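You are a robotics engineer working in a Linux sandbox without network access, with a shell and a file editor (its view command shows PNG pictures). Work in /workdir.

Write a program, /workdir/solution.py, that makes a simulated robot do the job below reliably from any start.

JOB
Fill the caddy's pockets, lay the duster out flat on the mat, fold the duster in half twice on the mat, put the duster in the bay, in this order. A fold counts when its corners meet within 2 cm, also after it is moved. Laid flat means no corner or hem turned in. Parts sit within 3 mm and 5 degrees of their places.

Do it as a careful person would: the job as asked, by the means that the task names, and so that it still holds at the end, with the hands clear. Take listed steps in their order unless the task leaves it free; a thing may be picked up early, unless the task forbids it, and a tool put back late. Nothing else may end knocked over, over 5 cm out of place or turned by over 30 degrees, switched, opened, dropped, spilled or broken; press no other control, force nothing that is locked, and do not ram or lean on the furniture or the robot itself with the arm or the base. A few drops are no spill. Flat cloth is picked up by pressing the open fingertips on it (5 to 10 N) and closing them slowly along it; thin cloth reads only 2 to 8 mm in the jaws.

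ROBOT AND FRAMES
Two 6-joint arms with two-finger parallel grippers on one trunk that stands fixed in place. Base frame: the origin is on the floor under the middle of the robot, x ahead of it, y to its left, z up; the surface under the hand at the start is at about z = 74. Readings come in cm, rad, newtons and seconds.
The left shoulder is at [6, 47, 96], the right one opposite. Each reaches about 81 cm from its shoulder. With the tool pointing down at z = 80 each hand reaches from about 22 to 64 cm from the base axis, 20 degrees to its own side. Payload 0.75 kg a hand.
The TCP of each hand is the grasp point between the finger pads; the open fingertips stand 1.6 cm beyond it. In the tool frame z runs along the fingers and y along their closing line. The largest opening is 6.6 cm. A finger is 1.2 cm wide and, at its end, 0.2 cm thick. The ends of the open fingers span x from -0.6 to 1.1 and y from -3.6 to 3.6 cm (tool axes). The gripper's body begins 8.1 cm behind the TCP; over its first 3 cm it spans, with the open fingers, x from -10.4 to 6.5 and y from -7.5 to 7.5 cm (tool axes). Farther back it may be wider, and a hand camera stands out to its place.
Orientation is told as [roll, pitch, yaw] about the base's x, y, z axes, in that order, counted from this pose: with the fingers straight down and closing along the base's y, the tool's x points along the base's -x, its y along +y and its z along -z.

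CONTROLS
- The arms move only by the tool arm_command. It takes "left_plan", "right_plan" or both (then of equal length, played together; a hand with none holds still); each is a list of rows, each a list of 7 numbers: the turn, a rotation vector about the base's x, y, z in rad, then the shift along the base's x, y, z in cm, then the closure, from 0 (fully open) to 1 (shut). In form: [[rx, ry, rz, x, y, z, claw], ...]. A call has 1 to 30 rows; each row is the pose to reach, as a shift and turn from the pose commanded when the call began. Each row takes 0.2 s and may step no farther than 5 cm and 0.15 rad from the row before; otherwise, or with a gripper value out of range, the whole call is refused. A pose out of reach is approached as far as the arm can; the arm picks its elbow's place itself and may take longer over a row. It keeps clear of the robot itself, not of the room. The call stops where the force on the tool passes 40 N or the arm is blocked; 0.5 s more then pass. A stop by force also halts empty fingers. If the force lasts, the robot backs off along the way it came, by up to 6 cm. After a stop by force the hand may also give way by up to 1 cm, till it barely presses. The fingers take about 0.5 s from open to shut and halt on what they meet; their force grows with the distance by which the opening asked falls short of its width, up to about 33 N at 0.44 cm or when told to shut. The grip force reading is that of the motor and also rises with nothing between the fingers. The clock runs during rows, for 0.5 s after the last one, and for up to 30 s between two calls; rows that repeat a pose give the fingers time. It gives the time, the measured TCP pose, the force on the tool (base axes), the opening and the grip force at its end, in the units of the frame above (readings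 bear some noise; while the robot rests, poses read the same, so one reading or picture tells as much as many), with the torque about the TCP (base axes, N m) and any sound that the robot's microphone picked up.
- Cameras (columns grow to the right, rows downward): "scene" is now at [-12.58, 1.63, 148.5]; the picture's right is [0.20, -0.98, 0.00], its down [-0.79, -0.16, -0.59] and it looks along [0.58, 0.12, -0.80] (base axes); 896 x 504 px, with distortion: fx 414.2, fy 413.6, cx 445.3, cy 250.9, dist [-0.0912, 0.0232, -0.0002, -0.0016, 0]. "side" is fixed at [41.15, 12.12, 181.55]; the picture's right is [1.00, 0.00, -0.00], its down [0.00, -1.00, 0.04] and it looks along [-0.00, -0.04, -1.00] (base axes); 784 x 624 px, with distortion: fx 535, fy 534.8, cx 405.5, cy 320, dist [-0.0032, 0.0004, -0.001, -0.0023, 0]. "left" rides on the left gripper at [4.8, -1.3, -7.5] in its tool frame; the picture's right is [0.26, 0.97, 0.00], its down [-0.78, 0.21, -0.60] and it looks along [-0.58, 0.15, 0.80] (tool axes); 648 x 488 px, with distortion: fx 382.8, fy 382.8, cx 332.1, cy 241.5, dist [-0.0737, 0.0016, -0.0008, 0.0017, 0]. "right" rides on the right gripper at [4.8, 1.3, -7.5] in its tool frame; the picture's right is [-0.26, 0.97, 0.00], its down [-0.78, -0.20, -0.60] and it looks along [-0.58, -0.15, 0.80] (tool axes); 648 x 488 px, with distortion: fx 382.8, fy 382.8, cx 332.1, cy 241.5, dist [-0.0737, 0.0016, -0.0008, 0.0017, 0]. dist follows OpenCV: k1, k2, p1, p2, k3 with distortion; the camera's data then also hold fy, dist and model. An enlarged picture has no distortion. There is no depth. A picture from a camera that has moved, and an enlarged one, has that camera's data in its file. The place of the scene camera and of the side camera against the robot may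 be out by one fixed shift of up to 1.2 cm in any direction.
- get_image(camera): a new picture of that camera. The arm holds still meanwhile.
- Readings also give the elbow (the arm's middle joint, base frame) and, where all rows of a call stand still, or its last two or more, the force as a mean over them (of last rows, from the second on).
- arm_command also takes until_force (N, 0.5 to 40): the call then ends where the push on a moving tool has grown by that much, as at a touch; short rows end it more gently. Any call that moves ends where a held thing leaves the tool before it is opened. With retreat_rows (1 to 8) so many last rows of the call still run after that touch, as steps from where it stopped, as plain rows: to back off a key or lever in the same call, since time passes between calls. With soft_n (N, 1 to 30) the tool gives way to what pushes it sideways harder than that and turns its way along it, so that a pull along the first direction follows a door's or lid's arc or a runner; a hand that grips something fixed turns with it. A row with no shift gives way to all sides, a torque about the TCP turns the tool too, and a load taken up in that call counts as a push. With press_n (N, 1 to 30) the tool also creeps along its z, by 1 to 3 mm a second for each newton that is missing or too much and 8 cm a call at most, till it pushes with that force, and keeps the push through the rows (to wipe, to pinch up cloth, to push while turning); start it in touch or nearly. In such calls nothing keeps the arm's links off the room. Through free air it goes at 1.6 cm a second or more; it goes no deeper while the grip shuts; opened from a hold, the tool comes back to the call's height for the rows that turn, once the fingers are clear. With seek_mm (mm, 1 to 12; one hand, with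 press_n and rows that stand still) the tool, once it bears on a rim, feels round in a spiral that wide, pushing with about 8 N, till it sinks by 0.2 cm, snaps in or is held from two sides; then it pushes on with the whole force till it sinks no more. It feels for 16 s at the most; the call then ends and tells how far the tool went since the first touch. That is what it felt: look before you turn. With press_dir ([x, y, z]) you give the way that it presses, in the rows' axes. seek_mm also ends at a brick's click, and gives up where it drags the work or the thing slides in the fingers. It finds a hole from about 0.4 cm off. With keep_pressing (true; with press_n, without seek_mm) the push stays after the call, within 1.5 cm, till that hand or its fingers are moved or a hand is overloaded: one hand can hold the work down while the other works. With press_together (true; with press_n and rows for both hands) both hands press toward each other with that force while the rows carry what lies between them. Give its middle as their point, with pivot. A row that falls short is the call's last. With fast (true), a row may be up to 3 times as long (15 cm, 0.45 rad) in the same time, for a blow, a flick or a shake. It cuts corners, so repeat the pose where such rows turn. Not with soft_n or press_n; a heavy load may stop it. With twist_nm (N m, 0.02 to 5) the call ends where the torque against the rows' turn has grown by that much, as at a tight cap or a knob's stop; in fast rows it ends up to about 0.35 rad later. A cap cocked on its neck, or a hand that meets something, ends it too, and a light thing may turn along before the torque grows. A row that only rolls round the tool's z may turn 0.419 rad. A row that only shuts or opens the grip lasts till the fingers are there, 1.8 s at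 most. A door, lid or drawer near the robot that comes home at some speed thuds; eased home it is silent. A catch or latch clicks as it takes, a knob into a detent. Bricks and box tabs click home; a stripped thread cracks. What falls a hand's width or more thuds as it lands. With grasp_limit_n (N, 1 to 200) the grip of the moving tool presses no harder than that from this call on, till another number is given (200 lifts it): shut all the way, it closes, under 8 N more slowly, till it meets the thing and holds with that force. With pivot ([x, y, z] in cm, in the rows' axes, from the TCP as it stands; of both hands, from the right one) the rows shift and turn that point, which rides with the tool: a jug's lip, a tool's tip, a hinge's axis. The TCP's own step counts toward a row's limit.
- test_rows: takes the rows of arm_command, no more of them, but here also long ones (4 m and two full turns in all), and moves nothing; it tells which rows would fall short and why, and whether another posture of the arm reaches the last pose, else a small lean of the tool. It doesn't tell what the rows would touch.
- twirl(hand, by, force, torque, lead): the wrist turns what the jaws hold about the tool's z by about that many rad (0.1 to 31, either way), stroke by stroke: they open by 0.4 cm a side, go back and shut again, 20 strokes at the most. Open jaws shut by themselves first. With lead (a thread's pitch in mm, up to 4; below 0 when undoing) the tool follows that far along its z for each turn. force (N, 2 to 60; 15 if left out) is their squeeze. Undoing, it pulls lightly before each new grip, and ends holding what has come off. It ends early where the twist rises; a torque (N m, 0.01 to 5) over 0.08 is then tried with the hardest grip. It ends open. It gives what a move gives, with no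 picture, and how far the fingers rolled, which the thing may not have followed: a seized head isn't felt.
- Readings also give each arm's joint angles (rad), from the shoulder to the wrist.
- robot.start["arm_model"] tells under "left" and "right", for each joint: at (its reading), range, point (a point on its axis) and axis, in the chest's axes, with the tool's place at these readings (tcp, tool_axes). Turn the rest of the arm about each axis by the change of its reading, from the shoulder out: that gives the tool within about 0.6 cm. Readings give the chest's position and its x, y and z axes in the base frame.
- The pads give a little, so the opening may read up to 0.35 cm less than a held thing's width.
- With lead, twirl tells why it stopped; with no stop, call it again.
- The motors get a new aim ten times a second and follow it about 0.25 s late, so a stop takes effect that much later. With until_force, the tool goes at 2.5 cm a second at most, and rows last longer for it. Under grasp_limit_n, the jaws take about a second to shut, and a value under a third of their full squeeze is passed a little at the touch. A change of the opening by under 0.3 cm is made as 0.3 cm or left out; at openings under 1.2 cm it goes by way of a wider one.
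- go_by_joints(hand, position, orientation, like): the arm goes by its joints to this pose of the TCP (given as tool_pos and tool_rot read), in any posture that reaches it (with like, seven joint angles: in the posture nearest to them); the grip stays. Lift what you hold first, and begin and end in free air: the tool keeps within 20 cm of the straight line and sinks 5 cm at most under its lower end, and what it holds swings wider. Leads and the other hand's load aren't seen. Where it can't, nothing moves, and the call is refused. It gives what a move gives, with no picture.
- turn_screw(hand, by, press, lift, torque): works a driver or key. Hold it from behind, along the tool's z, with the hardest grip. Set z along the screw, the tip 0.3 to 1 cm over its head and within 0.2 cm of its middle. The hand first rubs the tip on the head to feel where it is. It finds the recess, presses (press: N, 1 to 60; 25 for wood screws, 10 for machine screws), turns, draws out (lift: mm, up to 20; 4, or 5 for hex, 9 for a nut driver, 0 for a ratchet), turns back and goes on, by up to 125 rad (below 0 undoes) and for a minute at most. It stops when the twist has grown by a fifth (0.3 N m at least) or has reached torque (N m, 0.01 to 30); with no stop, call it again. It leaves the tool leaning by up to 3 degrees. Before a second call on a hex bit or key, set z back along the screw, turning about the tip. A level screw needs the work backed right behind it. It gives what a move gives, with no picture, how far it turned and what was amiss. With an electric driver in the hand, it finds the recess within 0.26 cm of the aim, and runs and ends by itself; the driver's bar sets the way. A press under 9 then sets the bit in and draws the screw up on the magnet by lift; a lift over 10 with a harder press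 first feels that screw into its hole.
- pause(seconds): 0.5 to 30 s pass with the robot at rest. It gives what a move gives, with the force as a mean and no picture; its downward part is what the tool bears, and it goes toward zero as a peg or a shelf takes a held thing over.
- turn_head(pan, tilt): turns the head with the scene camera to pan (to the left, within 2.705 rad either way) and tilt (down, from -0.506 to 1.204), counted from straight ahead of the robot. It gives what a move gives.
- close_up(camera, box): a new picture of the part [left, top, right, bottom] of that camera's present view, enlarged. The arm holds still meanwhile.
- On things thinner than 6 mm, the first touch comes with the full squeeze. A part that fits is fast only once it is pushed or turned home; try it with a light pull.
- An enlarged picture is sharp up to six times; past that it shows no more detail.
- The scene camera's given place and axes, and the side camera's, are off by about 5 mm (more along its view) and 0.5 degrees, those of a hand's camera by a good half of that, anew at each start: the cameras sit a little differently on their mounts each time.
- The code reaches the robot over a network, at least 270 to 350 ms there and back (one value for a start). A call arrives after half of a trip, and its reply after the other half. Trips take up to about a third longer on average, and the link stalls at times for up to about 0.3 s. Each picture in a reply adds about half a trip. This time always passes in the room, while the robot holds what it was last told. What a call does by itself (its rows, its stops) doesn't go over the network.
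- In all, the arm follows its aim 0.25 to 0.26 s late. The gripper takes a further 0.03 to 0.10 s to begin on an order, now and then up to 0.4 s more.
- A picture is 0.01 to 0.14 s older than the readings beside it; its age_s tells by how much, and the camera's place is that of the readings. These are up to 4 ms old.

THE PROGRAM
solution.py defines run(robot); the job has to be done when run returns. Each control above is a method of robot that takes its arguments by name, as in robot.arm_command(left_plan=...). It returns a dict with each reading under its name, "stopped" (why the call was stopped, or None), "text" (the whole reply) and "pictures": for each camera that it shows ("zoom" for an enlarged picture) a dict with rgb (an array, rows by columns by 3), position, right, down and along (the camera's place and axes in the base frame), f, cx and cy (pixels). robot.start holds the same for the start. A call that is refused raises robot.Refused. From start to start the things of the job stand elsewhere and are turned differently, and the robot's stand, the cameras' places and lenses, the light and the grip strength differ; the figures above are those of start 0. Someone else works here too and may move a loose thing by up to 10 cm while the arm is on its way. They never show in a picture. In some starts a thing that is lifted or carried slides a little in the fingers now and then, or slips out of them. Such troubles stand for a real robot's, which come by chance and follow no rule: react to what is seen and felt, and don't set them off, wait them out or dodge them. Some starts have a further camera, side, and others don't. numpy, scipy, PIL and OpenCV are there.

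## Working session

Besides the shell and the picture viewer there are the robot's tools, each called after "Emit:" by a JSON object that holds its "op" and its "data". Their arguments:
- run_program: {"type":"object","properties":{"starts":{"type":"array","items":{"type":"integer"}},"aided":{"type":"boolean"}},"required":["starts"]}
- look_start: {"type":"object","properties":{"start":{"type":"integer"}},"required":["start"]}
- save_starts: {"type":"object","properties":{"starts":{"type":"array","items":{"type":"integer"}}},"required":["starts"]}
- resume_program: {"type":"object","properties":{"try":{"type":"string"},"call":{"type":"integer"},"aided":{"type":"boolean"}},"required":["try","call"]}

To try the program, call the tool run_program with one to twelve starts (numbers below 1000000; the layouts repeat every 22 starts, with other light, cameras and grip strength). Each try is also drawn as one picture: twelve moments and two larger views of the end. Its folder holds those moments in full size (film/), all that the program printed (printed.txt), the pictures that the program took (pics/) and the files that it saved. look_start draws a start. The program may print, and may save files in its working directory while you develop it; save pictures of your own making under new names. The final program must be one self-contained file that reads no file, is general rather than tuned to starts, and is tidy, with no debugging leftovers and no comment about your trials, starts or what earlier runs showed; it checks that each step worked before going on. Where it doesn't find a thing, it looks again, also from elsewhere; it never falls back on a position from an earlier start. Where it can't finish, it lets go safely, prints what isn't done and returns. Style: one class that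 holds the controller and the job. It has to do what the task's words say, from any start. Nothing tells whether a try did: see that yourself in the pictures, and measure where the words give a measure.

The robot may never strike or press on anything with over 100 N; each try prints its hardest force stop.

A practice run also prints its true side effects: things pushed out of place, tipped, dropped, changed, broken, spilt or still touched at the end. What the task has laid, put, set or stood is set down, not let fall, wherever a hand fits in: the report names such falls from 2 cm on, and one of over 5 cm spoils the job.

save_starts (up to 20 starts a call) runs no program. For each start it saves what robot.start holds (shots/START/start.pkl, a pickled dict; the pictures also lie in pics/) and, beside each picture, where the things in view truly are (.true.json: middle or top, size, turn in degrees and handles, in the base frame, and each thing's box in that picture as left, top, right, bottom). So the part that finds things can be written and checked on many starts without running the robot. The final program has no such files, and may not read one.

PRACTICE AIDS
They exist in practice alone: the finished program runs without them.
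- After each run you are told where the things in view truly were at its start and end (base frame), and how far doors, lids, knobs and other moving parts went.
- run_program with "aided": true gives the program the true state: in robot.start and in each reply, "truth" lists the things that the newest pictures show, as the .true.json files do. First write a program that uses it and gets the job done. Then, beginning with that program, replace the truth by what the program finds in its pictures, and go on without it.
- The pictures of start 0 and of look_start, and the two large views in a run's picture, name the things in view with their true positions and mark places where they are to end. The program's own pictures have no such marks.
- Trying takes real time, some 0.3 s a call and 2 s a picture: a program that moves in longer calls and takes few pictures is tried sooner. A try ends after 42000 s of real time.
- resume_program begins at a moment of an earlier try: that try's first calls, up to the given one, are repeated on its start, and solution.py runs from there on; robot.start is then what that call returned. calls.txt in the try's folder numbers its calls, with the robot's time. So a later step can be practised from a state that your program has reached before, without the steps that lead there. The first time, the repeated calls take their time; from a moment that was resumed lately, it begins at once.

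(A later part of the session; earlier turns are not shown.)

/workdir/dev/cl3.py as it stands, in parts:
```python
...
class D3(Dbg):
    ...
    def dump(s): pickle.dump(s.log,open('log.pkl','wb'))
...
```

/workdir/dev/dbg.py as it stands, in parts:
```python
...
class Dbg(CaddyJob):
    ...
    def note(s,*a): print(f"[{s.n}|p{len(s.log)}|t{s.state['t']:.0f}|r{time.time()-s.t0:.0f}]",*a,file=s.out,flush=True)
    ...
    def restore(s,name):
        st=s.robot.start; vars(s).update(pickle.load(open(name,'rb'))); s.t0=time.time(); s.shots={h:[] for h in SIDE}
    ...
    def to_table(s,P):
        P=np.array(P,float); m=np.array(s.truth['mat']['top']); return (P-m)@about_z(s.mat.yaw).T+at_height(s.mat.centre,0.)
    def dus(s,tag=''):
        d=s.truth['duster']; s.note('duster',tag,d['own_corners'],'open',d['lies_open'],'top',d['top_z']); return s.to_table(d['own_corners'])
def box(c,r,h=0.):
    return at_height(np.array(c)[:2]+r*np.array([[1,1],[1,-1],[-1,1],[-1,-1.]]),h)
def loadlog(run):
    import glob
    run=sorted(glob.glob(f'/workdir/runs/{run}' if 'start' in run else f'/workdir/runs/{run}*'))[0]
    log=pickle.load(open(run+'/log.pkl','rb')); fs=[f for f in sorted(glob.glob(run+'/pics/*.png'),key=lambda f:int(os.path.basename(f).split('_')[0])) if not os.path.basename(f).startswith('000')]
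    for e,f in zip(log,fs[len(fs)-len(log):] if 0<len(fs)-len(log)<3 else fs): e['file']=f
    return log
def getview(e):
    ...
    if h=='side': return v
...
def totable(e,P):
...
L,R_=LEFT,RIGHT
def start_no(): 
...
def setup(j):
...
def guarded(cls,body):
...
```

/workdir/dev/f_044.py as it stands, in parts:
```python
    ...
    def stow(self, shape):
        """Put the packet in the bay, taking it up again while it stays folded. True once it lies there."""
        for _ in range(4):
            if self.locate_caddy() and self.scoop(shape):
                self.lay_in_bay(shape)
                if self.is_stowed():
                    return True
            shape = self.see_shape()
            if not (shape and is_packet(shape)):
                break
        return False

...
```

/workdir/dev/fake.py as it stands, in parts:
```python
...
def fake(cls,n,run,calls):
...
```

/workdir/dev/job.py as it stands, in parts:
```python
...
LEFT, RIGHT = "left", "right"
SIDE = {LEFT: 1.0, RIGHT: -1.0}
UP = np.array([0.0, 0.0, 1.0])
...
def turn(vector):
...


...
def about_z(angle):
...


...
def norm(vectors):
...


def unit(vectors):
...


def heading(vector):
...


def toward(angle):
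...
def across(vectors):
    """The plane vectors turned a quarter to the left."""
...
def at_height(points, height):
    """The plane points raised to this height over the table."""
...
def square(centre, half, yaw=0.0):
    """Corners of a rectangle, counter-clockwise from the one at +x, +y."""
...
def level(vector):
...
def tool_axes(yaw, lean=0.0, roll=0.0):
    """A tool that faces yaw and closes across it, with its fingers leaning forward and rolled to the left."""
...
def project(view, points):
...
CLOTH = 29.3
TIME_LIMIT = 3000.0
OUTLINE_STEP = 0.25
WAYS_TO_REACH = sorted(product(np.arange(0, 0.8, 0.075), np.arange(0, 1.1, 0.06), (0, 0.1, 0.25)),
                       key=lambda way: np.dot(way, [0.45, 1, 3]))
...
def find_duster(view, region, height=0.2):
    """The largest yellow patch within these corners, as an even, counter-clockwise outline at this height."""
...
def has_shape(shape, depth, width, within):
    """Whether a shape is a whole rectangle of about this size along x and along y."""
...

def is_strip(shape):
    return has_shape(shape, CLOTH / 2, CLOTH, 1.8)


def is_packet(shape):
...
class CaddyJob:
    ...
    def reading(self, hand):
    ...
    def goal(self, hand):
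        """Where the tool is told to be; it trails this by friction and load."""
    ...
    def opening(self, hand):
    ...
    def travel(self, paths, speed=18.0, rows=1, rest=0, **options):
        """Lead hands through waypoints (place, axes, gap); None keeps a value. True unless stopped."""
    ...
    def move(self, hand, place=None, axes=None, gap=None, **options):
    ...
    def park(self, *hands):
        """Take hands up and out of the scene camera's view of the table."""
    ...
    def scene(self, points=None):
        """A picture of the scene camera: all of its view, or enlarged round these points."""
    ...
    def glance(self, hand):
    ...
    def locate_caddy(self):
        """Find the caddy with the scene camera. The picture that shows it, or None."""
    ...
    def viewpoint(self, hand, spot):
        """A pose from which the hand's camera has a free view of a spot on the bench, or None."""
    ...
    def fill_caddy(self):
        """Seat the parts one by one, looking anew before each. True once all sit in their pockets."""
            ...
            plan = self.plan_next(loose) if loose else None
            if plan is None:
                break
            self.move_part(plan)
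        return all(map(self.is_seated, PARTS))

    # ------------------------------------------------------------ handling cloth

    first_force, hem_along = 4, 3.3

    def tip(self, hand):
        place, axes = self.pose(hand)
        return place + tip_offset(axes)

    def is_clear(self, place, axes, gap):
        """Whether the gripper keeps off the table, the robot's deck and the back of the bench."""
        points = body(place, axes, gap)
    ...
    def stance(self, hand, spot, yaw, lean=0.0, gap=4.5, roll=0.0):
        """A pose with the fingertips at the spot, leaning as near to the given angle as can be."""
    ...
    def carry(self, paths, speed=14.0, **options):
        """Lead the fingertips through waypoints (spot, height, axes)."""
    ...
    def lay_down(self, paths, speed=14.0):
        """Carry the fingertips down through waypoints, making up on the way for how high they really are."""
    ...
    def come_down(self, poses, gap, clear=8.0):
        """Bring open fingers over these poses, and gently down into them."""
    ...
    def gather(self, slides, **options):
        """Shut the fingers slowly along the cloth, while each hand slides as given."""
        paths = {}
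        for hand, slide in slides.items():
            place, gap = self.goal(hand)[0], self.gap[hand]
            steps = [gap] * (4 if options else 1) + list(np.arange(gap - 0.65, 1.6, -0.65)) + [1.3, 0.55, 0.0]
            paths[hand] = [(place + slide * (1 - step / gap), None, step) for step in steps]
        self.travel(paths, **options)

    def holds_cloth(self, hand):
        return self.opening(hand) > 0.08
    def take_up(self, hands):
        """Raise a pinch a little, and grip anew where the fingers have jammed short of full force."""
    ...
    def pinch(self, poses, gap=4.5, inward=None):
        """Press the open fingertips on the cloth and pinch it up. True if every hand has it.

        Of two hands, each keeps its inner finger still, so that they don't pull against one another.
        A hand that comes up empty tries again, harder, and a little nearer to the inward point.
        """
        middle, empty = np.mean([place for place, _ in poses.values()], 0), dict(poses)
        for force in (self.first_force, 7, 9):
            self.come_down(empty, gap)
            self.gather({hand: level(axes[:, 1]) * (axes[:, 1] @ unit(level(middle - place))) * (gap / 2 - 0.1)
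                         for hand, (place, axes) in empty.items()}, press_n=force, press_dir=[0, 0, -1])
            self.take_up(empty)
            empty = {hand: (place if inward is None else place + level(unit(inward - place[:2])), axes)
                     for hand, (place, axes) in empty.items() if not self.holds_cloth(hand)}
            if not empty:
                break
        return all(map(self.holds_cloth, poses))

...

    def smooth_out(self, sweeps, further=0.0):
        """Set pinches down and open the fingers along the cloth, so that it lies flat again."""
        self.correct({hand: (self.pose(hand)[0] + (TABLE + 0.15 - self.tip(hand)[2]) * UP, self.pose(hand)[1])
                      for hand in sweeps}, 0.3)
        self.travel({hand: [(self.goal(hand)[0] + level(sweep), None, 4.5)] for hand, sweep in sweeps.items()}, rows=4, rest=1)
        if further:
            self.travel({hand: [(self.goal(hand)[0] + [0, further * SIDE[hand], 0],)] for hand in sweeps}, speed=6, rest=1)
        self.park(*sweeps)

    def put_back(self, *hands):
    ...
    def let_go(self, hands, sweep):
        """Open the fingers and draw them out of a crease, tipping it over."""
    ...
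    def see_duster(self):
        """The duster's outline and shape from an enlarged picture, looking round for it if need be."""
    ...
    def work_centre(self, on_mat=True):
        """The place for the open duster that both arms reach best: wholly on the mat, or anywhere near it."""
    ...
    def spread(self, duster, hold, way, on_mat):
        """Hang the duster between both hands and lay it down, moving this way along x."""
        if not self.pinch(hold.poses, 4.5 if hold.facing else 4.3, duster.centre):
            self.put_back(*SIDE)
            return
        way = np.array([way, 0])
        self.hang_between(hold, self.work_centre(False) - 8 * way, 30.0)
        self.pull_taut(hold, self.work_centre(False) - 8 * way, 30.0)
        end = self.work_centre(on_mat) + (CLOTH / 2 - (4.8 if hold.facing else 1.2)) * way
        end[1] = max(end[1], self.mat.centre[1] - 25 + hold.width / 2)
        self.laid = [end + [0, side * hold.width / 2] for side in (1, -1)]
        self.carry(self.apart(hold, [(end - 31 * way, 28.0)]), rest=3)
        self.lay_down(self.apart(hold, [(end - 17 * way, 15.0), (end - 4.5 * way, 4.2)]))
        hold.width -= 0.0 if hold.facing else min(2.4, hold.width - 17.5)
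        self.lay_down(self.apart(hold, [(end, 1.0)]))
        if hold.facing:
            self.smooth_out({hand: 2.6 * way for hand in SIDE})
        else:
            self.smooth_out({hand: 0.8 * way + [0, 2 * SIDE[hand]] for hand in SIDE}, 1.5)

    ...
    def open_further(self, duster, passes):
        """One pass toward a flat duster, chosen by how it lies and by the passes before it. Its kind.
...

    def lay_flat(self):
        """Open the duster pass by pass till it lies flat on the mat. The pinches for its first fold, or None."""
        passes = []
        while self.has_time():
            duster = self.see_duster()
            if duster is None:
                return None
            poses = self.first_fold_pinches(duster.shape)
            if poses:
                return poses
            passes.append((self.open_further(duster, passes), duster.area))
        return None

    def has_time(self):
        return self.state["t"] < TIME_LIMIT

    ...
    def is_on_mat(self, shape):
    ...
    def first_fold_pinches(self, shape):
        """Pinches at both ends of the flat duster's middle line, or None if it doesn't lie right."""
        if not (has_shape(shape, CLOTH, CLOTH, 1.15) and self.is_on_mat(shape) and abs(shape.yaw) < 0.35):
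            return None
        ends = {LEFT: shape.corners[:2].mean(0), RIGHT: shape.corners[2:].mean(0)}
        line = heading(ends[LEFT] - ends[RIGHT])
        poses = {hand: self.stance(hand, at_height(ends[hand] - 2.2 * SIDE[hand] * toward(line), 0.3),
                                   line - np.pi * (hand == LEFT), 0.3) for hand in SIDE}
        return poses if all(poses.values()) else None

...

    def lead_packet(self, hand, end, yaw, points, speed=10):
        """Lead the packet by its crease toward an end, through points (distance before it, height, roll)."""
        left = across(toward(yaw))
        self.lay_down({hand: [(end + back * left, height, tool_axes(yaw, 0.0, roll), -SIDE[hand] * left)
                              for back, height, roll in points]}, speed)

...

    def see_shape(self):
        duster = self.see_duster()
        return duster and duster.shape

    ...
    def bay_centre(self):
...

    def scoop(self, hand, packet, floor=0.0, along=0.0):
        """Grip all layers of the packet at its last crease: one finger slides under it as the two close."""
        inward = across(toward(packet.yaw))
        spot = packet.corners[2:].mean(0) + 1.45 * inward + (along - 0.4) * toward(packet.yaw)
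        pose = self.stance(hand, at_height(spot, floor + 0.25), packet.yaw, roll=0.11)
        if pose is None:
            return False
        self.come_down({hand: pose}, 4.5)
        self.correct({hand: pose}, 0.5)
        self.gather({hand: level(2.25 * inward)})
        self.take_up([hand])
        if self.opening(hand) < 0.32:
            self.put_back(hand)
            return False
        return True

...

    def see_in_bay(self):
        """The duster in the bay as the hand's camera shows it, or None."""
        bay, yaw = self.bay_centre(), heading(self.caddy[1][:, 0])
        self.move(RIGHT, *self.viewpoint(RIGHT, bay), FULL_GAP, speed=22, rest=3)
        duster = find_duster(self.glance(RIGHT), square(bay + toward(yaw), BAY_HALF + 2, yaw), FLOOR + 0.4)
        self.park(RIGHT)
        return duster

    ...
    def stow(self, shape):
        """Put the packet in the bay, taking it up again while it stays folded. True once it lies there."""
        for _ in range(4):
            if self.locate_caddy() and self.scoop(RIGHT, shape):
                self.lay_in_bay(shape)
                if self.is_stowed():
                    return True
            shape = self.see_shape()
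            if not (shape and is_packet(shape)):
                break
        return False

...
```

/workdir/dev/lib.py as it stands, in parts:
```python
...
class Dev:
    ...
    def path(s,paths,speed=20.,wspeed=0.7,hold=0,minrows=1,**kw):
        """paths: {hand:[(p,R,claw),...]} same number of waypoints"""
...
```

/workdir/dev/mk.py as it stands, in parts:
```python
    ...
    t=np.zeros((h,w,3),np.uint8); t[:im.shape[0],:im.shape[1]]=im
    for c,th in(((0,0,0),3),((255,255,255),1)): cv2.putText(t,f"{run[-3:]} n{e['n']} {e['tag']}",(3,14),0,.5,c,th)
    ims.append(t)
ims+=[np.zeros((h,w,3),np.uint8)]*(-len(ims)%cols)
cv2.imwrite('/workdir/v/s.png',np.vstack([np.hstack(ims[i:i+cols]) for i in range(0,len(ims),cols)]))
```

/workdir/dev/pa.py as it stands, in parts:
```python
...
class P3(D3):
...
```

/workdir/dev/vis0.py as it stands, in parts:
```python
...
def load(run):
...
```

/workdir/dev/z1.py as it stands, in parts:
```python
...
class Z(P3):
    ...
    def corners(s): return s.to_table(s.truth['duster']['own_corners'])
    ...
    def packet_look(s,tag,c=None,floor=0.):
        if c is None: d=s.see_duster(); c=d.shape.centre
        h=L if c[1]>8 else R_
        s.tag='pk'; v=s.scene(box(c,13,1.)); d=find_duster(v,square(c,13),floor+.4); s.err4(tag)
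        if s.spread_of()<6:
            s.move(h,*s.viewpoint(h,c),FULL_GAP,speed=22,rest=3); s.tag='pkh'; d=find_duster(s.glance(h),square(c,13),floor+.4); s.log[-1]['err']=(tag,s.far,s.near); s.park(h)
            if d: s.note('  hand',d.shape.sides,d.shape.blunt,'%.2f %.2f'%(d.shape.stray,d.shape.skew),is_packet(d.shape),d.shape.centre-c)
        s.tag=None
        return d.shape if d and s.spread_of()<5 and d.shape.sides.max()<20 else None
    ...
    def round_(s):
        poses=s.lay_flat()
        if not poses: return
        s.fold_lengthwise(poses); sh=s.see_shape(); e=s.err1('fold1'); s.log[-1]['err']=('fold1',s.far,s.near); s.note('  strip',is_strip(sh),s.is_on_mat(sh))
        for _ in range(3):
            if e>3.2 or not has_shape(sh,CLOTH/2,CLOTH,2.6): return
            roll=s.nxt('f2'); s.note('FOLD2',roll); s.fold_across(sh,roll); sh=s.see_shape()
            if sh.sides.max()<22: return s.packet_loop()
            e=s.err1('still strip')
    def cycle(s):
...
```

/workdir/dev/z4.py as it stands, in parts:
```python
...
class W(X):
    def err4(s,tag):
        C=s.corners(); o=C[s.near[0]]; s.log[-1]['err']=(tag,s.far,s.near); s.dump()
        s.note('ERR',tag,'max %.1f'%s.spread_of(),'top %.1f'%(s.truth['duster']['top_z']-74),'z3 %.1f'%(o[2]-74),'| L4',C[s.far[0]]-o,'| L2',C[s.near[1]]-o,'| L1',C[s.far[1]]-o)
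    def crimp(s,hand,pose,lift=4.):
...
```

```bash
cd /workdir; cp src/f_duster.py dev/f_052.py; python3 - <<'E'
import re
p='src/f_duster.py'; s=open(p).read()
def rep(a,b,n=1):
    global s
    assert s.count(a)>=1,a
    s=s.replace(a,b,n)
rep('''        self.travel(paths, **options)

    def holds_cloth''','''        if not self.travel(paths, **options):
            self.travel({hand: [(None, None, 0.0)] for hand in slides}, rest=2)

    def holds_cloth''')
rep('''    def smooth_out(self''','''    def nip(self, hand, spot, yaw, slide=0.0, floor=0.0):
        """Rest the wide-open fingers lightly on folded cloth and gather it up. True if they have all its layers."""
        pose = self.stance(hand, at_height(spot, floor + 0.4), yaw, gap=WIDE_GAP, roll=0.015 * slide)
        if pose is None:
            return False
        self.come_down({hand: pose}, WIDE_GAP, 6.0)
        self.gather({hand: level(slide * across(toward(yaw)))}, press_n=3, press_dir=-UP)
        self.take_up([hand])
        if self.opening(hand) < self.nip_gate:
            self.put_back(hand)
            return False
        return True

    def draw_along(self, hand, spot, shift, floor=0.0):
        """Press the shut fingers on the cloth and draw it along as it lies. False if that is out of reach."""
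        shoulder = self.arms[hand].shoulder[:2]
        farthest = max((spot, spot + shift), key=lambda point: norm(point - shoulder))
        pose = self.stance(hand, at_height(farthest, floor + 0.4), heading(farthest - shoulder), gap=0.0)
        if pose is None:
            return False
        self.come_down({hand: (pose[0] + level(spot - farthest), pose[1])}, 0.0, 5.0)
        self.travel({hand: [(), (), (), (self.goal(hand)[0] + level(shift + 0.4 * unit(shift)),)]},
                    speed=7, rest=1, press_n=3, press_dir=-UP)
        self.aim[hand] = self.reading(hand)
        self.park(hand)
        return True

    def smooth_out(self''')
s=s.replace('press_dir=-UP','press_dir=[0, 0, -1]')
rep('first_force, hem_along = 4, 3.3','first_force, hem_along, nip_gate, fold_bias = 4, 3.3, 0.2, {LEFT: 0.45, RIGHT: 0.45}')
rep('(CLOTH / 2 - (4.8 if hold.facing else 1.2)) * way','(CLOTH / 2 - (6.0 if hold.facing else 1.8)) * way')
a=s.index('    def lay_flat(self)'); b=s.index('    def has_time')
s=s[:a]+'''    def draw_onto_mat(self, shape):
        """Draw the flat duster to its place by a spot near its leading hem, chosen so that it ends square."""
        rim = square([0, 0], CLOTH / 2 - 2.3)
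        options = []
        for home in np.linspace(rim, np.roll(rim, -1, 0), 6, endpoint=False).reshape(-1, 2):
            arm = about_z(shape.yaw)[:2, :2] @ home
            shift = self.work_centre() + home - shape.centre - arm
            yaw = shape.yaw + across(arm) @ shift / (arm @ arm + 125 + norm(shift) * norm(arm) / 2)
            options.append((10 * abs(yaw) - 3 * unit(arm) @ unit(shift), shape.centre + arm, shift))
        return any(self.draw_along(LEFT if spot[1] + shift[1] / 2 > 0 else RIGHT, spot, shift)
                   for _, spot, shift in sorted(options, key=itemgetter(0))[:6])

    def lay_flat(self):
        """Open the duster pass by pass till it lies flat on the mat. The pinches for its first fold, or None."""
        passes, draws = [], 0
        while self.has_time():
            duster = self.see_duster()
            if duster is None:
                return None
            if is_flat(duster.shape):
                poses = self.first_fold_pinches(duster.shape)
                if poses:
                    return poses
                draws += 1
                if draws % 4 and self.draw_onto_mat(duster.shape):
                    continue
            passes.append((self.open_further(duster, passes), duster.area))
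        return None

'''+s[b:]
rep('if not (has_shape(shape, CLOTH, CLOTH, 1.15) and self.is_on_mat(shape) and abs(shape.yaw) < 0.35):','if not self.is_on_mat(shape) or abs(shape.yaw) > 0.35:')
rep('''        poses = {hand: self.stance(hand, at_height(ends[hand] - 2.2 * SIDE[hand] * toward(line), 0.3),
                                   line - np.pi * (hand == LEFT), 0.3) for hand in SIDE}''','''        spots = {hand: ends[hand] - 2.2 * SIDE[hand] * toward(line) - self.fold_bias[hand] * across(toward(line)) for hand in SIDE}
        poses = {hand: self.stance(hand, at_height(spots[hand], 0.3), line - np.pi * (hand == LEFT), 0.3) for hand in SIDE}''')
a=s.index('    def lead_packet(self'); b=s.index('    def see_shape')
s=s[:a]+'''    def packet_path(self, hand, end, yaw, points, slant=0.0):
        """Waypoints that lead a packet by its crease to an end, from points (distance before it, height, roll)."""
        trail = across(toward(yaw))
        return {hand: [(end + back * trail, height, tool_axes(yaw, 0.0, roll) @ about_z(slant), -SIDE[hand] * trail)
                       for back, height, roll in points]}

    def lay_packet(self, hand, slant=0.4):
        """Hang the packet up and lay it on the mat, slanting, so that its lowest corner trails under the others."""
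        end = np.maximum(self.mat.centre - [7.5, 11.5], [40, 2 if hand == LEFT else -30])
        self.carry({hand: [(self.tip(hand), 11.0, self.goal(hand)[1]), *self.packet_path(hand, end, 0.2, [(22, 16.0, 0)], slant)[hand]]},
                   speed=10, rest=3)
        self.lay_down(self.packet_path(hand, end, 0.2, ((19, 12.5, 0.18), (7, 8.5, 0.42), (1.5, 3.4, 0.6), (0, 1.2, 0.6)), slant), 10)
        self.laid = [end + [side * CLOTH / 4, 0] for side in (1, -1)]

    def fold_across(self, strip):
        """Fold the strip in half toward the caddy.

        Only at the crease does a plain pinch take both layers. So a ridge is raised there first;
        it runs across the strip, and the fingers then gather it at the strip's middle.
        """
        hand = LEFT if strip.centre[1] > 0 else RIGHT
        crease, ahead = strip.corners[1:3].mean(0), toward(strip.yaw)
        pose = self.stance(hand, at_height(crease + 1.2 * ahead, 0.3), strip.yaw, gap=WIDE_GAP)
        if pose and self.pinch({hand: pose}, WIDE_GAP, strip.centre):
            self.travel({hand: [(pose[0] + 4 * UP,), (pose[0] + 0.5 * UP,), (None, None, 2.0), (pose[0] + 6 * UP,)]}, speed=9)
            if self.nip(hand, crease + 8 * ahead, strip.yaw):
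                self.lay_packet(hand)
                self.let_go([hand], np.array([0, -3.0]))
                return
        self.park(hand)

'''+s[b:]
a=s.index('    def scoop(self'); b=s.index('    def see_in_bay')
s=s[:a]+'''    def scoop(self, packet, hand=RIGHT, floor=0.0):
        """Grip the packet at its last crease: one finger pins it while the other slides in from beside it."""
        spot = packet.corners[2:].mean(0) + about_z(packet.yaw)[:2, :2] @ [0.7, 4.8 - WIDE_GAP / 2]
        return self.nip(hand, spot, packet.yaw, WIDE_GAP / 2, floor)

    def lay_in_bay(self, packet):
        """Lead the packet low over the bench, so that its layers keep together, and into the bay."""
        yaw, start = heading(self.caddy[1][:, 0]), self.tip(RIGHT)[:2]
        end = self.bay_centre() + about_z(yaw)[:2, :2] @ [1.3, -4.3]
        self.carry({RIGHT: [(start + [0.2 * (end[0] - start[0]), -3], 4.0, tool_axes(packet.yaw, 0.0, 0.3), (0, 1)),
                            ([end[0], max(start[1] - 14, end[1] + 25)], 6.0, tool_axes(yaw, 0.0, 0.6), (0, 1))]}, speed=10)
        self.lay_down(self.packet_path(RIGHT, end, yaw, ((20, 7.0, 0.6), (8, 7.0, 0.6), (2.5, 4.6, 0.6), (0, 1.7, 0.6))), 9)
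        self.let_go([RIGHT], -2.0 * across(toward(yaw)))

'''+s[b:]
rep('self.scoop(RIGHT, shape)','self.scoop(shape)')
open(p,'w').write(s)
p='src/b_cloth.py'; s=open(p).read()
rep('def is_strip(shape):','def is_flat(shape):\n    return has_shape(shape, CLOTH, CLOTH, 1.15)\n\n\ndef is_strip(shape):')
rep('OUTLINE_STEP = 0.25\n','WIDE_GAP = 6.5\nOUTLINE_STEP = 0.25\n')
open(p,'w').write(s)
E
python3 dev/build.py; grep -n "def viewpoint" -A16 src/e_caddy.py; grep -n "def locate_caddy" -A22 src/e_caddy.py; cat /tmp/t3.py; cat dev/fake.py; python3 -c "
import sys; sys.path.insert(0,'dev')
from job import *
np.set_printoptions(precision=3,suppress=True)
print(turn(level(-.6*across(toward(np.pi/2+.4))))@tool_axes(0.)); print(tool_axes(.4,0.,.6)@about_z(.4))"
```

```text
42:    def viewpoint(self, hand, spot):
43-        """A pose from which the hand's camera has a free view of a spot on the bench, or None."""
44-        arm = self.arms[hand]
45-        for lean in sorted(np.arange(-0.6, 0.8, 0.1), key=abs):
46-            axes = tool_axes(heading(spot[:2] - arm.shoulder[:2]), lean)
47-            place = at_height(spot, 2.0) - axes @ (HAND_CAMERA + [-9, 0, 29])
48-            if place[2] > TABLE + 14 and reaches(arm, place, axes) and self.is_clear(place, axes, FULL_GAP):
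49-                return place, axes
50-        return None
51-
52-    def survey(self):
53-        """Find the caddy and the parts, with the hand's camera where the scene camera leaves a doubt."""
54-        view = self.locate_caddy()
55-        if view is None:
56-            return False
57-        hints, self.found = self.found, {}
58-        self.recognise(view, hints)
13:    def locate_caddy(self):
14-        """Find the caddy with the scene camera. The picture that shows it, or None."""
15-        for half in ([25, 26], [32, 50]):
16-            view = self.scene(np.vstack([at_height(square(self.mat.centre + [-1, -36], half), z) for z in (0, 9)]))
17-            fit = fit_caddy(view, self.caddy, 0.6) if self.caddy else None
18-            if fit is None or fit.quality < 0.4:
19-                fit = find_caddy(view, self.mat)
20-            if fit.quality > 0.3:
21-                self.caddy = fit.pose
22-                return view
23-        return None
24-
25-    def recognise(self, view, hints):
26-        """Look in a picture for the missing parts: in their pockets, at their hints, standing, or fallen."""
27-        for part in (part for part in PARTS if part.name not in self.found):
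28-            best = fit_part(view, part, self.pocket_pose(part), 0.5, sunk=RIM)
29-            if part.name in hints:
30-                best = preferring(best, fit_part(view, part, hints[part.name], 0.8))
31-            expected = best
32-            for fallen in (False, True):
33-                if best.quality < 0.5:
34-                    best = preferring(best, find_part(view, part, self.mat, fallen))
35-            if best.quality < 0.4:
import sys; sys.path.insert(0,'/workdir/dev')
from fake import *
from z4 import *
for n,flat,strip,packet in((9,227,242,404),):
    j,r,E=fake(W,n,f'052_start{n}',[flat]); D=[k for k,e in E.items() if e['tag']=='duster']; near=lambda k:E[min(D,key=lambda a:abs(a-k))]
    st=pickle.load(open(f'/workdir/runs/052_start{n}/s{flat}.pkl','rb')); j.caddy,j.found=st['caddy'],st['found']; config(j,n); j.bias1=.45
    d=j.see_duster(); j.fold_lengthwise(j.first_fold_pinches(d.shape)); r.pics=[near(strip)]; sh=j.see_shape(); j.err1('fold1')
    j.fold2(sh); r.pics=[near(packet)]; p=j.see_shape(); j.err4('fold2')
    j.restraddle(R_); j.hang_in_bay()
    print(n,''.join(l.split(']',1)[1][:150].rstrip()+'\n' for l in open('log.txt') if not any(w in l for w in('ERR','  at ','saved','quad','LOOK','down','width','pair'))))
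"a kinematic stand-in for the robot, to catch errors in dev code"
import sys; sys.path.insert(0,'/workdir/dev')
from dbg import *
class Fake:
    def __init__(s,n,pics):
        s.start=pickle.load(open(f'/workdir/shots/{n}/start.pkl','rb')); s.st={k:v for k,v in s.start.items() if k!='pictures'}; s.pics=pics; s.rows=0
    def reply(s,**k): return {**s.st,'stopped':None,'text':'','pictures':{},**k}
    def arm_command(s,**k):
        for h in SIDE:
            if h+'_plan' in k:
                P=np.array(k[h+'_plan']); assert len(P)<=30; D=np.diff(np.vstack([np.zeros(7),P]),axis=0); assert norm(D[:,3:6]).max()<5.01
                r=P[-1]; s.st[h+'_tool_pos']=np.array(s.st[h+'_tool_pos'])+r[3:6]
                s.st[h+'_tool_rot']=(Rotation.from_rotvec(r[:3])*Rotation.from_euler('xyz',s.st[h+'_tool_rot'])).as_euler('xyz')
                s.st[h+'_opening']=max(.4,(1-r[6])*FULL_GAP); s.st[h+'_grasp_force']=30
        s.st['t']+=.2*len(P)+.9; return s.reply()
    def pause(s,seconds): return s.reply()
    def turn_head(s,**k): return s.reply()
    def get_image(s,camera,**k):
        e=s.pics[0]; return s.reply(pictures={camera:{**e['pic'],'rgb':cv2.imread(e['file'])[:,:,::-1].copy()}},truth=list(e['truth'].values()))
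    def close_up(s,camera,box):
        r=s.get_image(camera); r['pictures']['zoom']=r['pictures'][camera]; return r
def fake(cls,n,run,calls):
    os.makedirs(f'/tmp/f_start{n}',exist_ok=True); os.chdir(f'/tmp/f_start{n}')
    E={e['n']:e for e in loadlog(run)}; r=Fake(n,[E[calls[0]]]); j=cls(r); e=E[calls[0]]
    j.mat,j.scene_fix,j.arms=e['mat'],e['fix'],e['arms']; j.frame['scene']=pickle.load(open(f'/workdir/cache/{n}.pkl','rb'))[3]; j.plan={}; j.park(L,R_)
    return j,r,E
[[-0.974  0.063 -0.22 ]
 [-0.063  0.852  0.52 ]
 [ 0.22   0.52  -0.825]]
[[-0.974  0.063 -0.22 ]
 [-0.063  0.852  0.52 ]
 [ 0.22   0.52  -0.825]]
```

```bash
cd /workdir; cat > dev/r1.py <<'E'
from pa import *
import traceback
class R(P3):
    limit=6000; plan={}; far=None; extra=True
    def has_time(s): return time.time()-s.t0<s.limit
    def corners(s): return s.to_table(s.truth['duster']['own_corners'])
    def spread_of(s): C=s.corners(); return norm(C[:,None]-C[None]).max()
    def err1(s,tag):
        C=s.corners(); E=[C[b]-C[a] for a,b in zip(s.far,s.near)]; s.log[-1]['err']=(tag,s.far,s.near); s.note('ERR',tag,*E,'top %.1f'%(s.truth['duster']['top_z']-74)); return max(map(norm,E))
    def err4(s,tag):
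        C=s.corners(); o=C[s.far[0]]; s.log[-1]['err']=(tag,s.far,s.near); s.dump()
        s.note('ERR',tag,'max %.1f'%s.spread_of(),'top %.1f'%(s.truth['duster']['top_z']-74),'| inL',C[s.near[0]]-o,'| inR',C[s.near[1]]-o,'| outR',C[s.far[1]]-o)
    def pic(s,tag,c,h=0.):
        s.tag='probe '+tag; s.scene(np.vstack([box(c,14,0.),box(c,11,h+1)])); s.err4(tag); s.tag=None
    def pinch(s,poses,*a,**k):
        ok=super().pinch(poses,*a,**k)
        if not ok: s.note('MISSED')
        return ok
    def open_further(s,d,passes): k=super().open_further(d,passes); s.note('PASS',k); return k
    def draw_along(s,h,spot,shift,*a):
        ok=super().draw_along(h,spot,shift,*a); s.note('PASS',h,spot-s.mat.centre,shift,'draw' if ok else 'nodraw'); return ok
    def fold_lengthwise(s,poses):
        s.note('FOLD1',s.fold_bias); C=s.corners(); o=np.argsort(-C[:,0]); s.far=sorted(o[:2],key=lambda k:-C[k,1]); s.near=sorted(o[2:],key=lambda k:-C[k,1])
        super().fold_lengthwise(poses)
    def nip(s,h,spot,yaw,slide=0.,floor=0.):
        ok=super().nip(h,spot,yaw,slide,floor); s.note('NIP',h,ok,slide,s.opening(h))
        if not slide: s.pic('nip',spot)
        return ok
    def lay_packet(s,h,slant=.4):
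        super().lay_packet(h,slant); s.note('  laid',s.tip(h),s.pose(h)[1][:,2]); s.pic('down',s.tip(h)[:2]+[-2,4])
        if s.extra and 2<s.spread_of()<6: super().lay_packet(h,.75); s.pic('relaid',s.tip(h)[:2]+[-2,4])
    def packet_look(s,tag,c=None,floor=0.):
        if c is None: d=s.see_duster(); c=d.shape.centre
        h=L if c[1]>6 else R_
        s.tag='pk '+tag; v=s.scene(box(c,13,1.)); d=find_duster(v,square(c,13),floor+.4); s.err4(tag)
        if s.spread_of()<8 and d:
            s.move(h,*s.viewpoint(h,c),FULL_GAP,speed=22,rest=3); s.tag='pkh '+tag; e=find_duster(s.glance(h),square(c,13),floor+.4); s.log[-1]['err']=(tag,s.far,s.near); s.dump(); s.park(h)
            if floor: d=e
            if e: s.note('  hand',e.shape.sides,e.shape.blunt,'%.2f %.2f'%(e.shape.stray,e.shape.skew),is_packet(e.shape),e.shape.centre-c,'%.0f'%np.degrees(e.shape.yaw))
        s.tag=None
        return d.shape if d and s.spread_of()<5 and d.shape.sides.max()<20 else None
    def packet_loop(s):
        p=s.packet_look('fold2')
        if p and s.extra and s.spread_of()>2:
            h=L if p.corners[2:,1].mean()>3 else R_; s.note('TIDY')
            if s.scoop(p,h): s.extra=False; s.lay_packet(h); s.extra=True; s.let_go([h],np.array([0,-3.]))
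            p=s.packet_look('tidy')
        if not p or s.spread_of()>3.5: return
        on_mat=s.spread_of(); s.locate_caddy()
        if not s.scoop(p): return
        s.lay_in_bay(p); p=s.packet_look('bay',s.bay_centre(),FLOOR)
        if p: s.note('  over',(np.abs((p.corners-s.bay_centre())@s.caddy[1][:2,:2])-BAY_HALF).max(0))
        s.note('RESULT mat %.1f bay %.1f'%(on_mat,s.spread_of()))
    def round_(s):
        poses=s.lay_flat()
        if not poses: return
        s.fold_lengthwise(poses); sh=s.see_shape(); e=s.err1('fold1'); s.note('  strip',is_strip(sh),s.is_on_mat(sh))
        for _ in range(2):
            if not has_shape(sh,CLOTH/2,CLOTH,2.3): return
            s.note('FOLD2'); s.fold_across(sh); sh=s.see_shape()
            if sh.sides.max()<22: return s.packet_loop()
            s.err1('still strip')
    def cycle(s):
        bad=0
        while s.has_time() and bad<4:
            try: s.round_()
            except Exception:
                bad+=1; traceback.print_exc(file=s.out); s.out.flush(); s.travel({h:[(None,None,4.)] for h in SIDE}); s.park(*SIDE)
        s.see_duster()
STARTS=[0,1,3,5,6,7,8,9,10,13,14,16]
def config(j,n):
    i=STARTS.index(n) if n in STARTS else n
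    j.fold_bias=[{L:.45,R_:.45},{L:.55,R_:.9},{L:.8,R_:.8}][i%3]
def main(j):
    config(j,start_no()); setup(j); j.note('PARTS',j.fill_caddy()); j.cycle()
def test(j):
    j.restore('/workdir/runs/052_start9/s227.pkl'); j.n=0; j.log=[]; vars(j).pop('first_force',None); j.fold_bias={L:.55,R_:.9}
    sh=j.see_shape(); j.draw_along(L,sh.centre+[3,12.3],np.array([3.,9.])); j.round_()
E
cat > /tmp/t4.py <<'E'
import sys; sys.path.insert(0,'/workdir/dev')
from fake import *
from r1 import *
for n,run,flat,strip,packet in((9,'052_start9',227,242,404),(5,'052_start5',201,216,236)):
    j,r,E=fake(R,n,run,[flat]); D=[k for k,e in E.items() if e['tag']=='duster']; near=lambda k:E[min(D,key=lambda a:abs(a-k))]
    st=pickle.load(open(f'/workdir/runs/052_start{n}/s{flat}.pkl','rb')); j.caddy,j.found=st['caddy'],st['found']; config(j,n)
    d=j.see_duster(); j.draw_onto_mat(d.shape); j.fold_lengthwise(j.first_fold_pinches(d.shape)); r.pics=[near(strip)]; sh=j.see_shape(); j.err1('fold1')
    j.fold_across(sh); r.pics=[near(packet)]; p=j.see_shape(); j.err4('fold2'); j.scoop(p); j.lay_in_bay(p)
    print(n,''.join(l.split(']',1)[1][:150].rstrip()+'\n' for l in open('log.txt') if not any(w in l for w in('ERR','saved','quad','LOOK','width','pair'))))
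E
python3 /tmp/t4.py; cat > solution.py <<'E'
import sys; sys.path.insert(0,'/workdir/dev')
from r1 import *
run=guarded(R,test)
E
```

```text
9    at l e=[ 0.  0. -0.] lean=2 F=-1.1
 PASS left [ 9.77 13.21] [0.81 1.49] draw
 FOLD1 {'left': 0.55, 'right': 0.9}
   at l e=[0. 0. 0.] lean=16 F=-1.1 r e=[-0. -0.  0.] lean=16 F=0.3
   up l [41.88  7.43 77.1 ] o=0.4 g=30 r [ 42.12 -17.74  77.1 ] o=0.4 g=30
   at r e=[ 0. -0. -0.] lean=-1 F=0.3
   up r [31.97 -3.97 77.1 ] o=0.4 g=30
   at r e=[ 0. -0. -0.] lean=-1 F=0.3
   up r [38.77 -3.82 77.2 ] o=0.4 g=30
 NIP right True 0.0 0.4
   laid [ 40.02 -17.52  75.2 ] [-0.11  0.55 -0.83]
   at r e=[ 0. -0. -0.] lean=-1 F=0.3
   up r [36.93 -9.85 77.2 ] o=0.4 g=30
 NIP right True 3.25 0.4

5    at l e=[-0.  0. -0.] lean=6 F=0.5
 PASS left [8.71 5.09] [1.29 0.79] draw
 FOLD1 {'left': 0.45, 'right': 0.45}
   at l e=[-0.  0. -0.] lean=16 F=0.5 r e=[ 0. -0.  0.] lean=16 F=-0.3
   up l [47.31 23.62 77.1 ] o=0.4 g=30 r [47.25 -1.64 77.1 ] o=0.4 g=30
   at l e=[ 0. -0.  0.] lean=-1 F=0.5
   up l [34.92 11.64 77.1 ] o=0.4 g=30
   at l e=[ 0. -0.  0.] lean=-1 F=0.5
   up l [41.7  11.27 77.2 ] o=0.4 g=30
 NIP left True 0.0 0.4
   laid [42.92  2.67 75.2 ] [-0.01  0.07 -1.  ]
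   at r e=[-0. -0.  0.] lean=19 F=-0.3
   up r [40.17  7.73 78.12] o=0.4 g=30
 NIP right True 3.25 0.4
```

Emit:
{"op": "resume_program", "data": {"try": "052_start9", "call": 227, "aided": true}}

```text
start 9: the program ran to its end; ended at 602 s after 55 calls; force stops 0; side effects: none; picture: runs/067_start9/film.png
truly, at the start (base frame, cm): lens cleaner bottle middle [56.5, -36.7, 78.8], turned 165.0 degrees; pocket line tester middle [27.2, -33.4, 77.4], turned 69.0 degrees; pocket torch middle [35.5, -31.1, 77.8], turned 45.0 degrees; fuse case middle [42.3, -34.2, 75.8], turned 6.0 degrees; spare lock relay middle [41.6, -25.8, 75.9], turned 62.0 degrees; spare push switch middle [48.1, -28.5, 75.8], turned -164.0 degrees; small screw pot middle [50.2, -36.2, 76.0], turned -158.0 degrees; duster middle [39.4, 13.9, 75.5], its own corners [[44.1, 20.2, 74.1], [40.2, 14.9, 74.1], [29.0, 5.1, 74.1], [29.5, 14.5, 74.1]], 28% lying open; mat top [39.6, -6.0, 74.0], turned -90.0 degrees; bay top [45.6, -52.5, 74.4], turned -90.0 degrees; service caddy middle [38.8, -52.5, 75.2], turned -90.0 degrees; leaflet middle [74.3, -35.7, 87.3], turned -87.0 degrees
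truly, at the end (base frame, cm): lens cleaner bottle middle [32.6, -45.7, 79.2], turned 164.0 degrees; pocket line tester middle [32.7, -52.5, 77.8], turned 89.0 degrees; pocket torch middle [32.6, -59.4, 78.2], turned 43.0 degrees; fuse case middle [26.0, -45.1, 76.2], turned -90.0 degrees; spare lock relay middle [26.0, -50.4, 76.3], turned 90.0 degrees; spare push switch middle [26.1, -54.9, 76.2], turned 46.0 degrees; small screw pot middle [26.0, -59.9, 76.4], turned 171.0 degrees; duster middle [37.8, -14.2, 75.4], its own corners [[43.1, -6.4, 74.2], [42.7, -9.6, 74.1], [35.7, -11.4, 74.1], [43.8, -7.8, 74.6]], 24% lying open; mat top [39.6, -6.0, 74.0], turned -90.0 degrees; bay top [45.7, -52.5, 74.4], turned -90.0 degrees; service caddy middle [38.8, -52.5, 75.2], turned -90.0 degrees
```

```bash
cd /workdir; grep -av "saved" runs/067_start9/log.txt | cut -c1-200; cat > dev/all.py <<'E'
"sheet of all pictures: all.py RUN cols [first last]"
import sys; sys.path.insert(0,'/workdir/dev')
from dbg import *
cols=int(sys.argv[2]); w=1800//cols; h=w*2//3; ims=[]; lo,hi=map(int,sys.argv[3:5]) if len(sys.argv)>3 else (0,9999)
for e in loadlog(sys.argv[1]):
    if not lo<=e['n']<=hi: continue
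    v=getview(e); im=v.rgb[:,:,::-1].copy(); f=min(w/im.shape[1],h/im.shape[0]); im=cv2.resize(im,None,fx=f,fy=f,interpolation=cv2.INTER_AREA)[:h,:w]
    if 'duster' in e['truth']:
        C=totable(e,e['truth']['duster']['own_corners']); _,far,near=e.get('err') or (0,[0,3],[1,2])
        for k,c in zip([far[0],near[0],near[1],far[1]],[(0,0,255),(255,0,255),(255,0,0),(255,255,255)]): cv2.circle(im,tuple(int(a*f) for a in np.clip(project(v,C[k]),-999,9999)),3,c,1)
    t=np.zeros((h,w,3),np.uint8); t[:im.shape[0],:im.shape[1]]=im
    for c,th in(((0,0,0),3),((255,255,255),1)): cv2.putText(t,f"n{e['n']} {e['tag']}",(3,14),0,.5,c,th)
    ims.append(t)
ims+=[np.zeros((h,w,3),np.uint8)]*(-len(ims)%cols)
cv2.imwrite('/workdir/v/s.png',np.vstack([np.hstack(ims[i:i+cols]) for i in range(0,len(ims),cols)]))
E
python3 dev/all.py 067 4
```

```text
[1|p1|t468|r1] LOOK 1.01 at [1.58 0.83] [29.75 29.68 28.97 29.46] 0 [0.38 0.54 0.11 0.06] 0.41 0.03 true 1.0 top 0.7 [29.1, 29.3, 29.4, 29.7, 41.2, 41.9]
[4|p1|t476|r10]   at l e=[-0.07 -0.12  0.06] lean=-1 F=1.7
[6|p1|t483|r24] PASS left [ 4.58 13.13] [3. 9.] draw
[7|p2|t483|r26] LOOK 1.00 at [4.11 9.37] [29.18 29.58 28.72 29.77] -1 [0.4  0.55 0.04 0.07] 0.46 0.02 true 1.0 top 0.8 [29.0, 29.3, 29.5, 29.6, 41.2, 41.9]
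[10|p2|t490|r34]   at r e=[-0.12  0.07  0.03] lean=-1 F=2.5
[12|p2|t497|r49] PASS right [-0.22 -2.91] [-1.55 -7.09] draw
[13|p3|t497|r50] LOOK 1.01 at [2.48 2.69] [29.23 29.86 29.08 29.68] -0 [0.33 0.59 0.14 0.04] 0.49 0.01 true 0.98 top 0.7 [29.1, 29.5, 29.4, 29.5, 41.3, 41.8]
[13|p3|t497|r50] FOLD1 {'left': 0.55, 'right': 0.9}
[16|p3|t504|r59]   at l e=[ 0.23 -0.18  0.31] lean=16 F=0.6 r e=[ 0.01 -0.07 -0.09] lean=16 F=2.4
[17|p3|t508|r72]    STOPPED stopped in row 9 (right hand): the held thing left the tool; the commanded pose is now the measured one
[21|p3|t519|r124]   up l [42.61  9.15 75.9 ] o=0.21 g=32.1 r [ 42.86 -15.99  76.06] o=0.21 g=31.3
[30|p4|t542|r204] LOOK 0.50 at [-2.45  2.81] [13.52 30.03 15.07 30.93] -1 [1.65 0.38 0.92 0.6 ] 1.32 0.09 true 0.52 top 2.6 [29.2, 1.9, 29.6, 1.8, 30.8, 27.9]
[30|p4|t542|r204] ERR fold1 [-1.3  1.2  0. ] [0.81 1.7  0.  ] top 2.6
[30|p4|t542|r204]   strip True True
[30|p4|t542|r204] FOLD2
[33|p4|t550|r217]   at r e=[ 0.05 -0.02  0.04] lean=-1 F=0.6
[37|p4|t566|r292]   up r [31.1  -3.79 75.34] o=0.38 g=32.3
[41|p4|t574|r311]   at r e=[-0.02  0.1   0.14] lean=-1 F=1.8
[43|p4|t584|r361]   up r [37.46 -3.76 74.8 ] o=0.29 g=31.7
[43|p4|t584|r361] NIP right True 0.0 0.29
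[44|p5|t584|r364] ERR nip max 22.7 top 6.0 | inL [-0.9  1.4  0. ] | inR [  0.93 -20.3    0.  ] | outR [ -0.37 -21.3    0.1 ]
[49|p5|t594|r419]   laid [ 40.23 -17.32  75.32] [-0.11  0.54 -0.84]
[50|p6|t594|r421] ERR down max 8.8 top 5.0 | inL [-0.49  1.5  -0.6 ] | inR [-1.21 -1.6  -0.6 ] | outR [-8.11 -2.97 -0.2 ]
[53|p7|t601|r437] LOOK 0.24 at [-0.86 -8.3 ] [12.84 16.   14.46 14.63] 8 [1.17 0.64 0.97 0.35] 0.95 0.12 true 0.24 top 3.4 [3.2, 7.2, 8.9, 1.6, 8.9, 2.2]
[54|p8|t601|r439] LOOK 0.24 at [-0.87 -8.3 ] [12.86 16.02 14.46 14.61] 8 [1.13 0.62 1.   0.33] 0.99 0.13 true 0.24 top 3.4 [3.2, 7.2, 8.9, 1.6, 8.9, 2.2]
[55|p9|t601|r440] ERR fold2 max 8.9 top 3.4 | inL [-0.7  1.4 -0.4] | inR [-1.11 -1.8  -0.5 ] | outR [-8.11 -3.57 -0.5 ]
```

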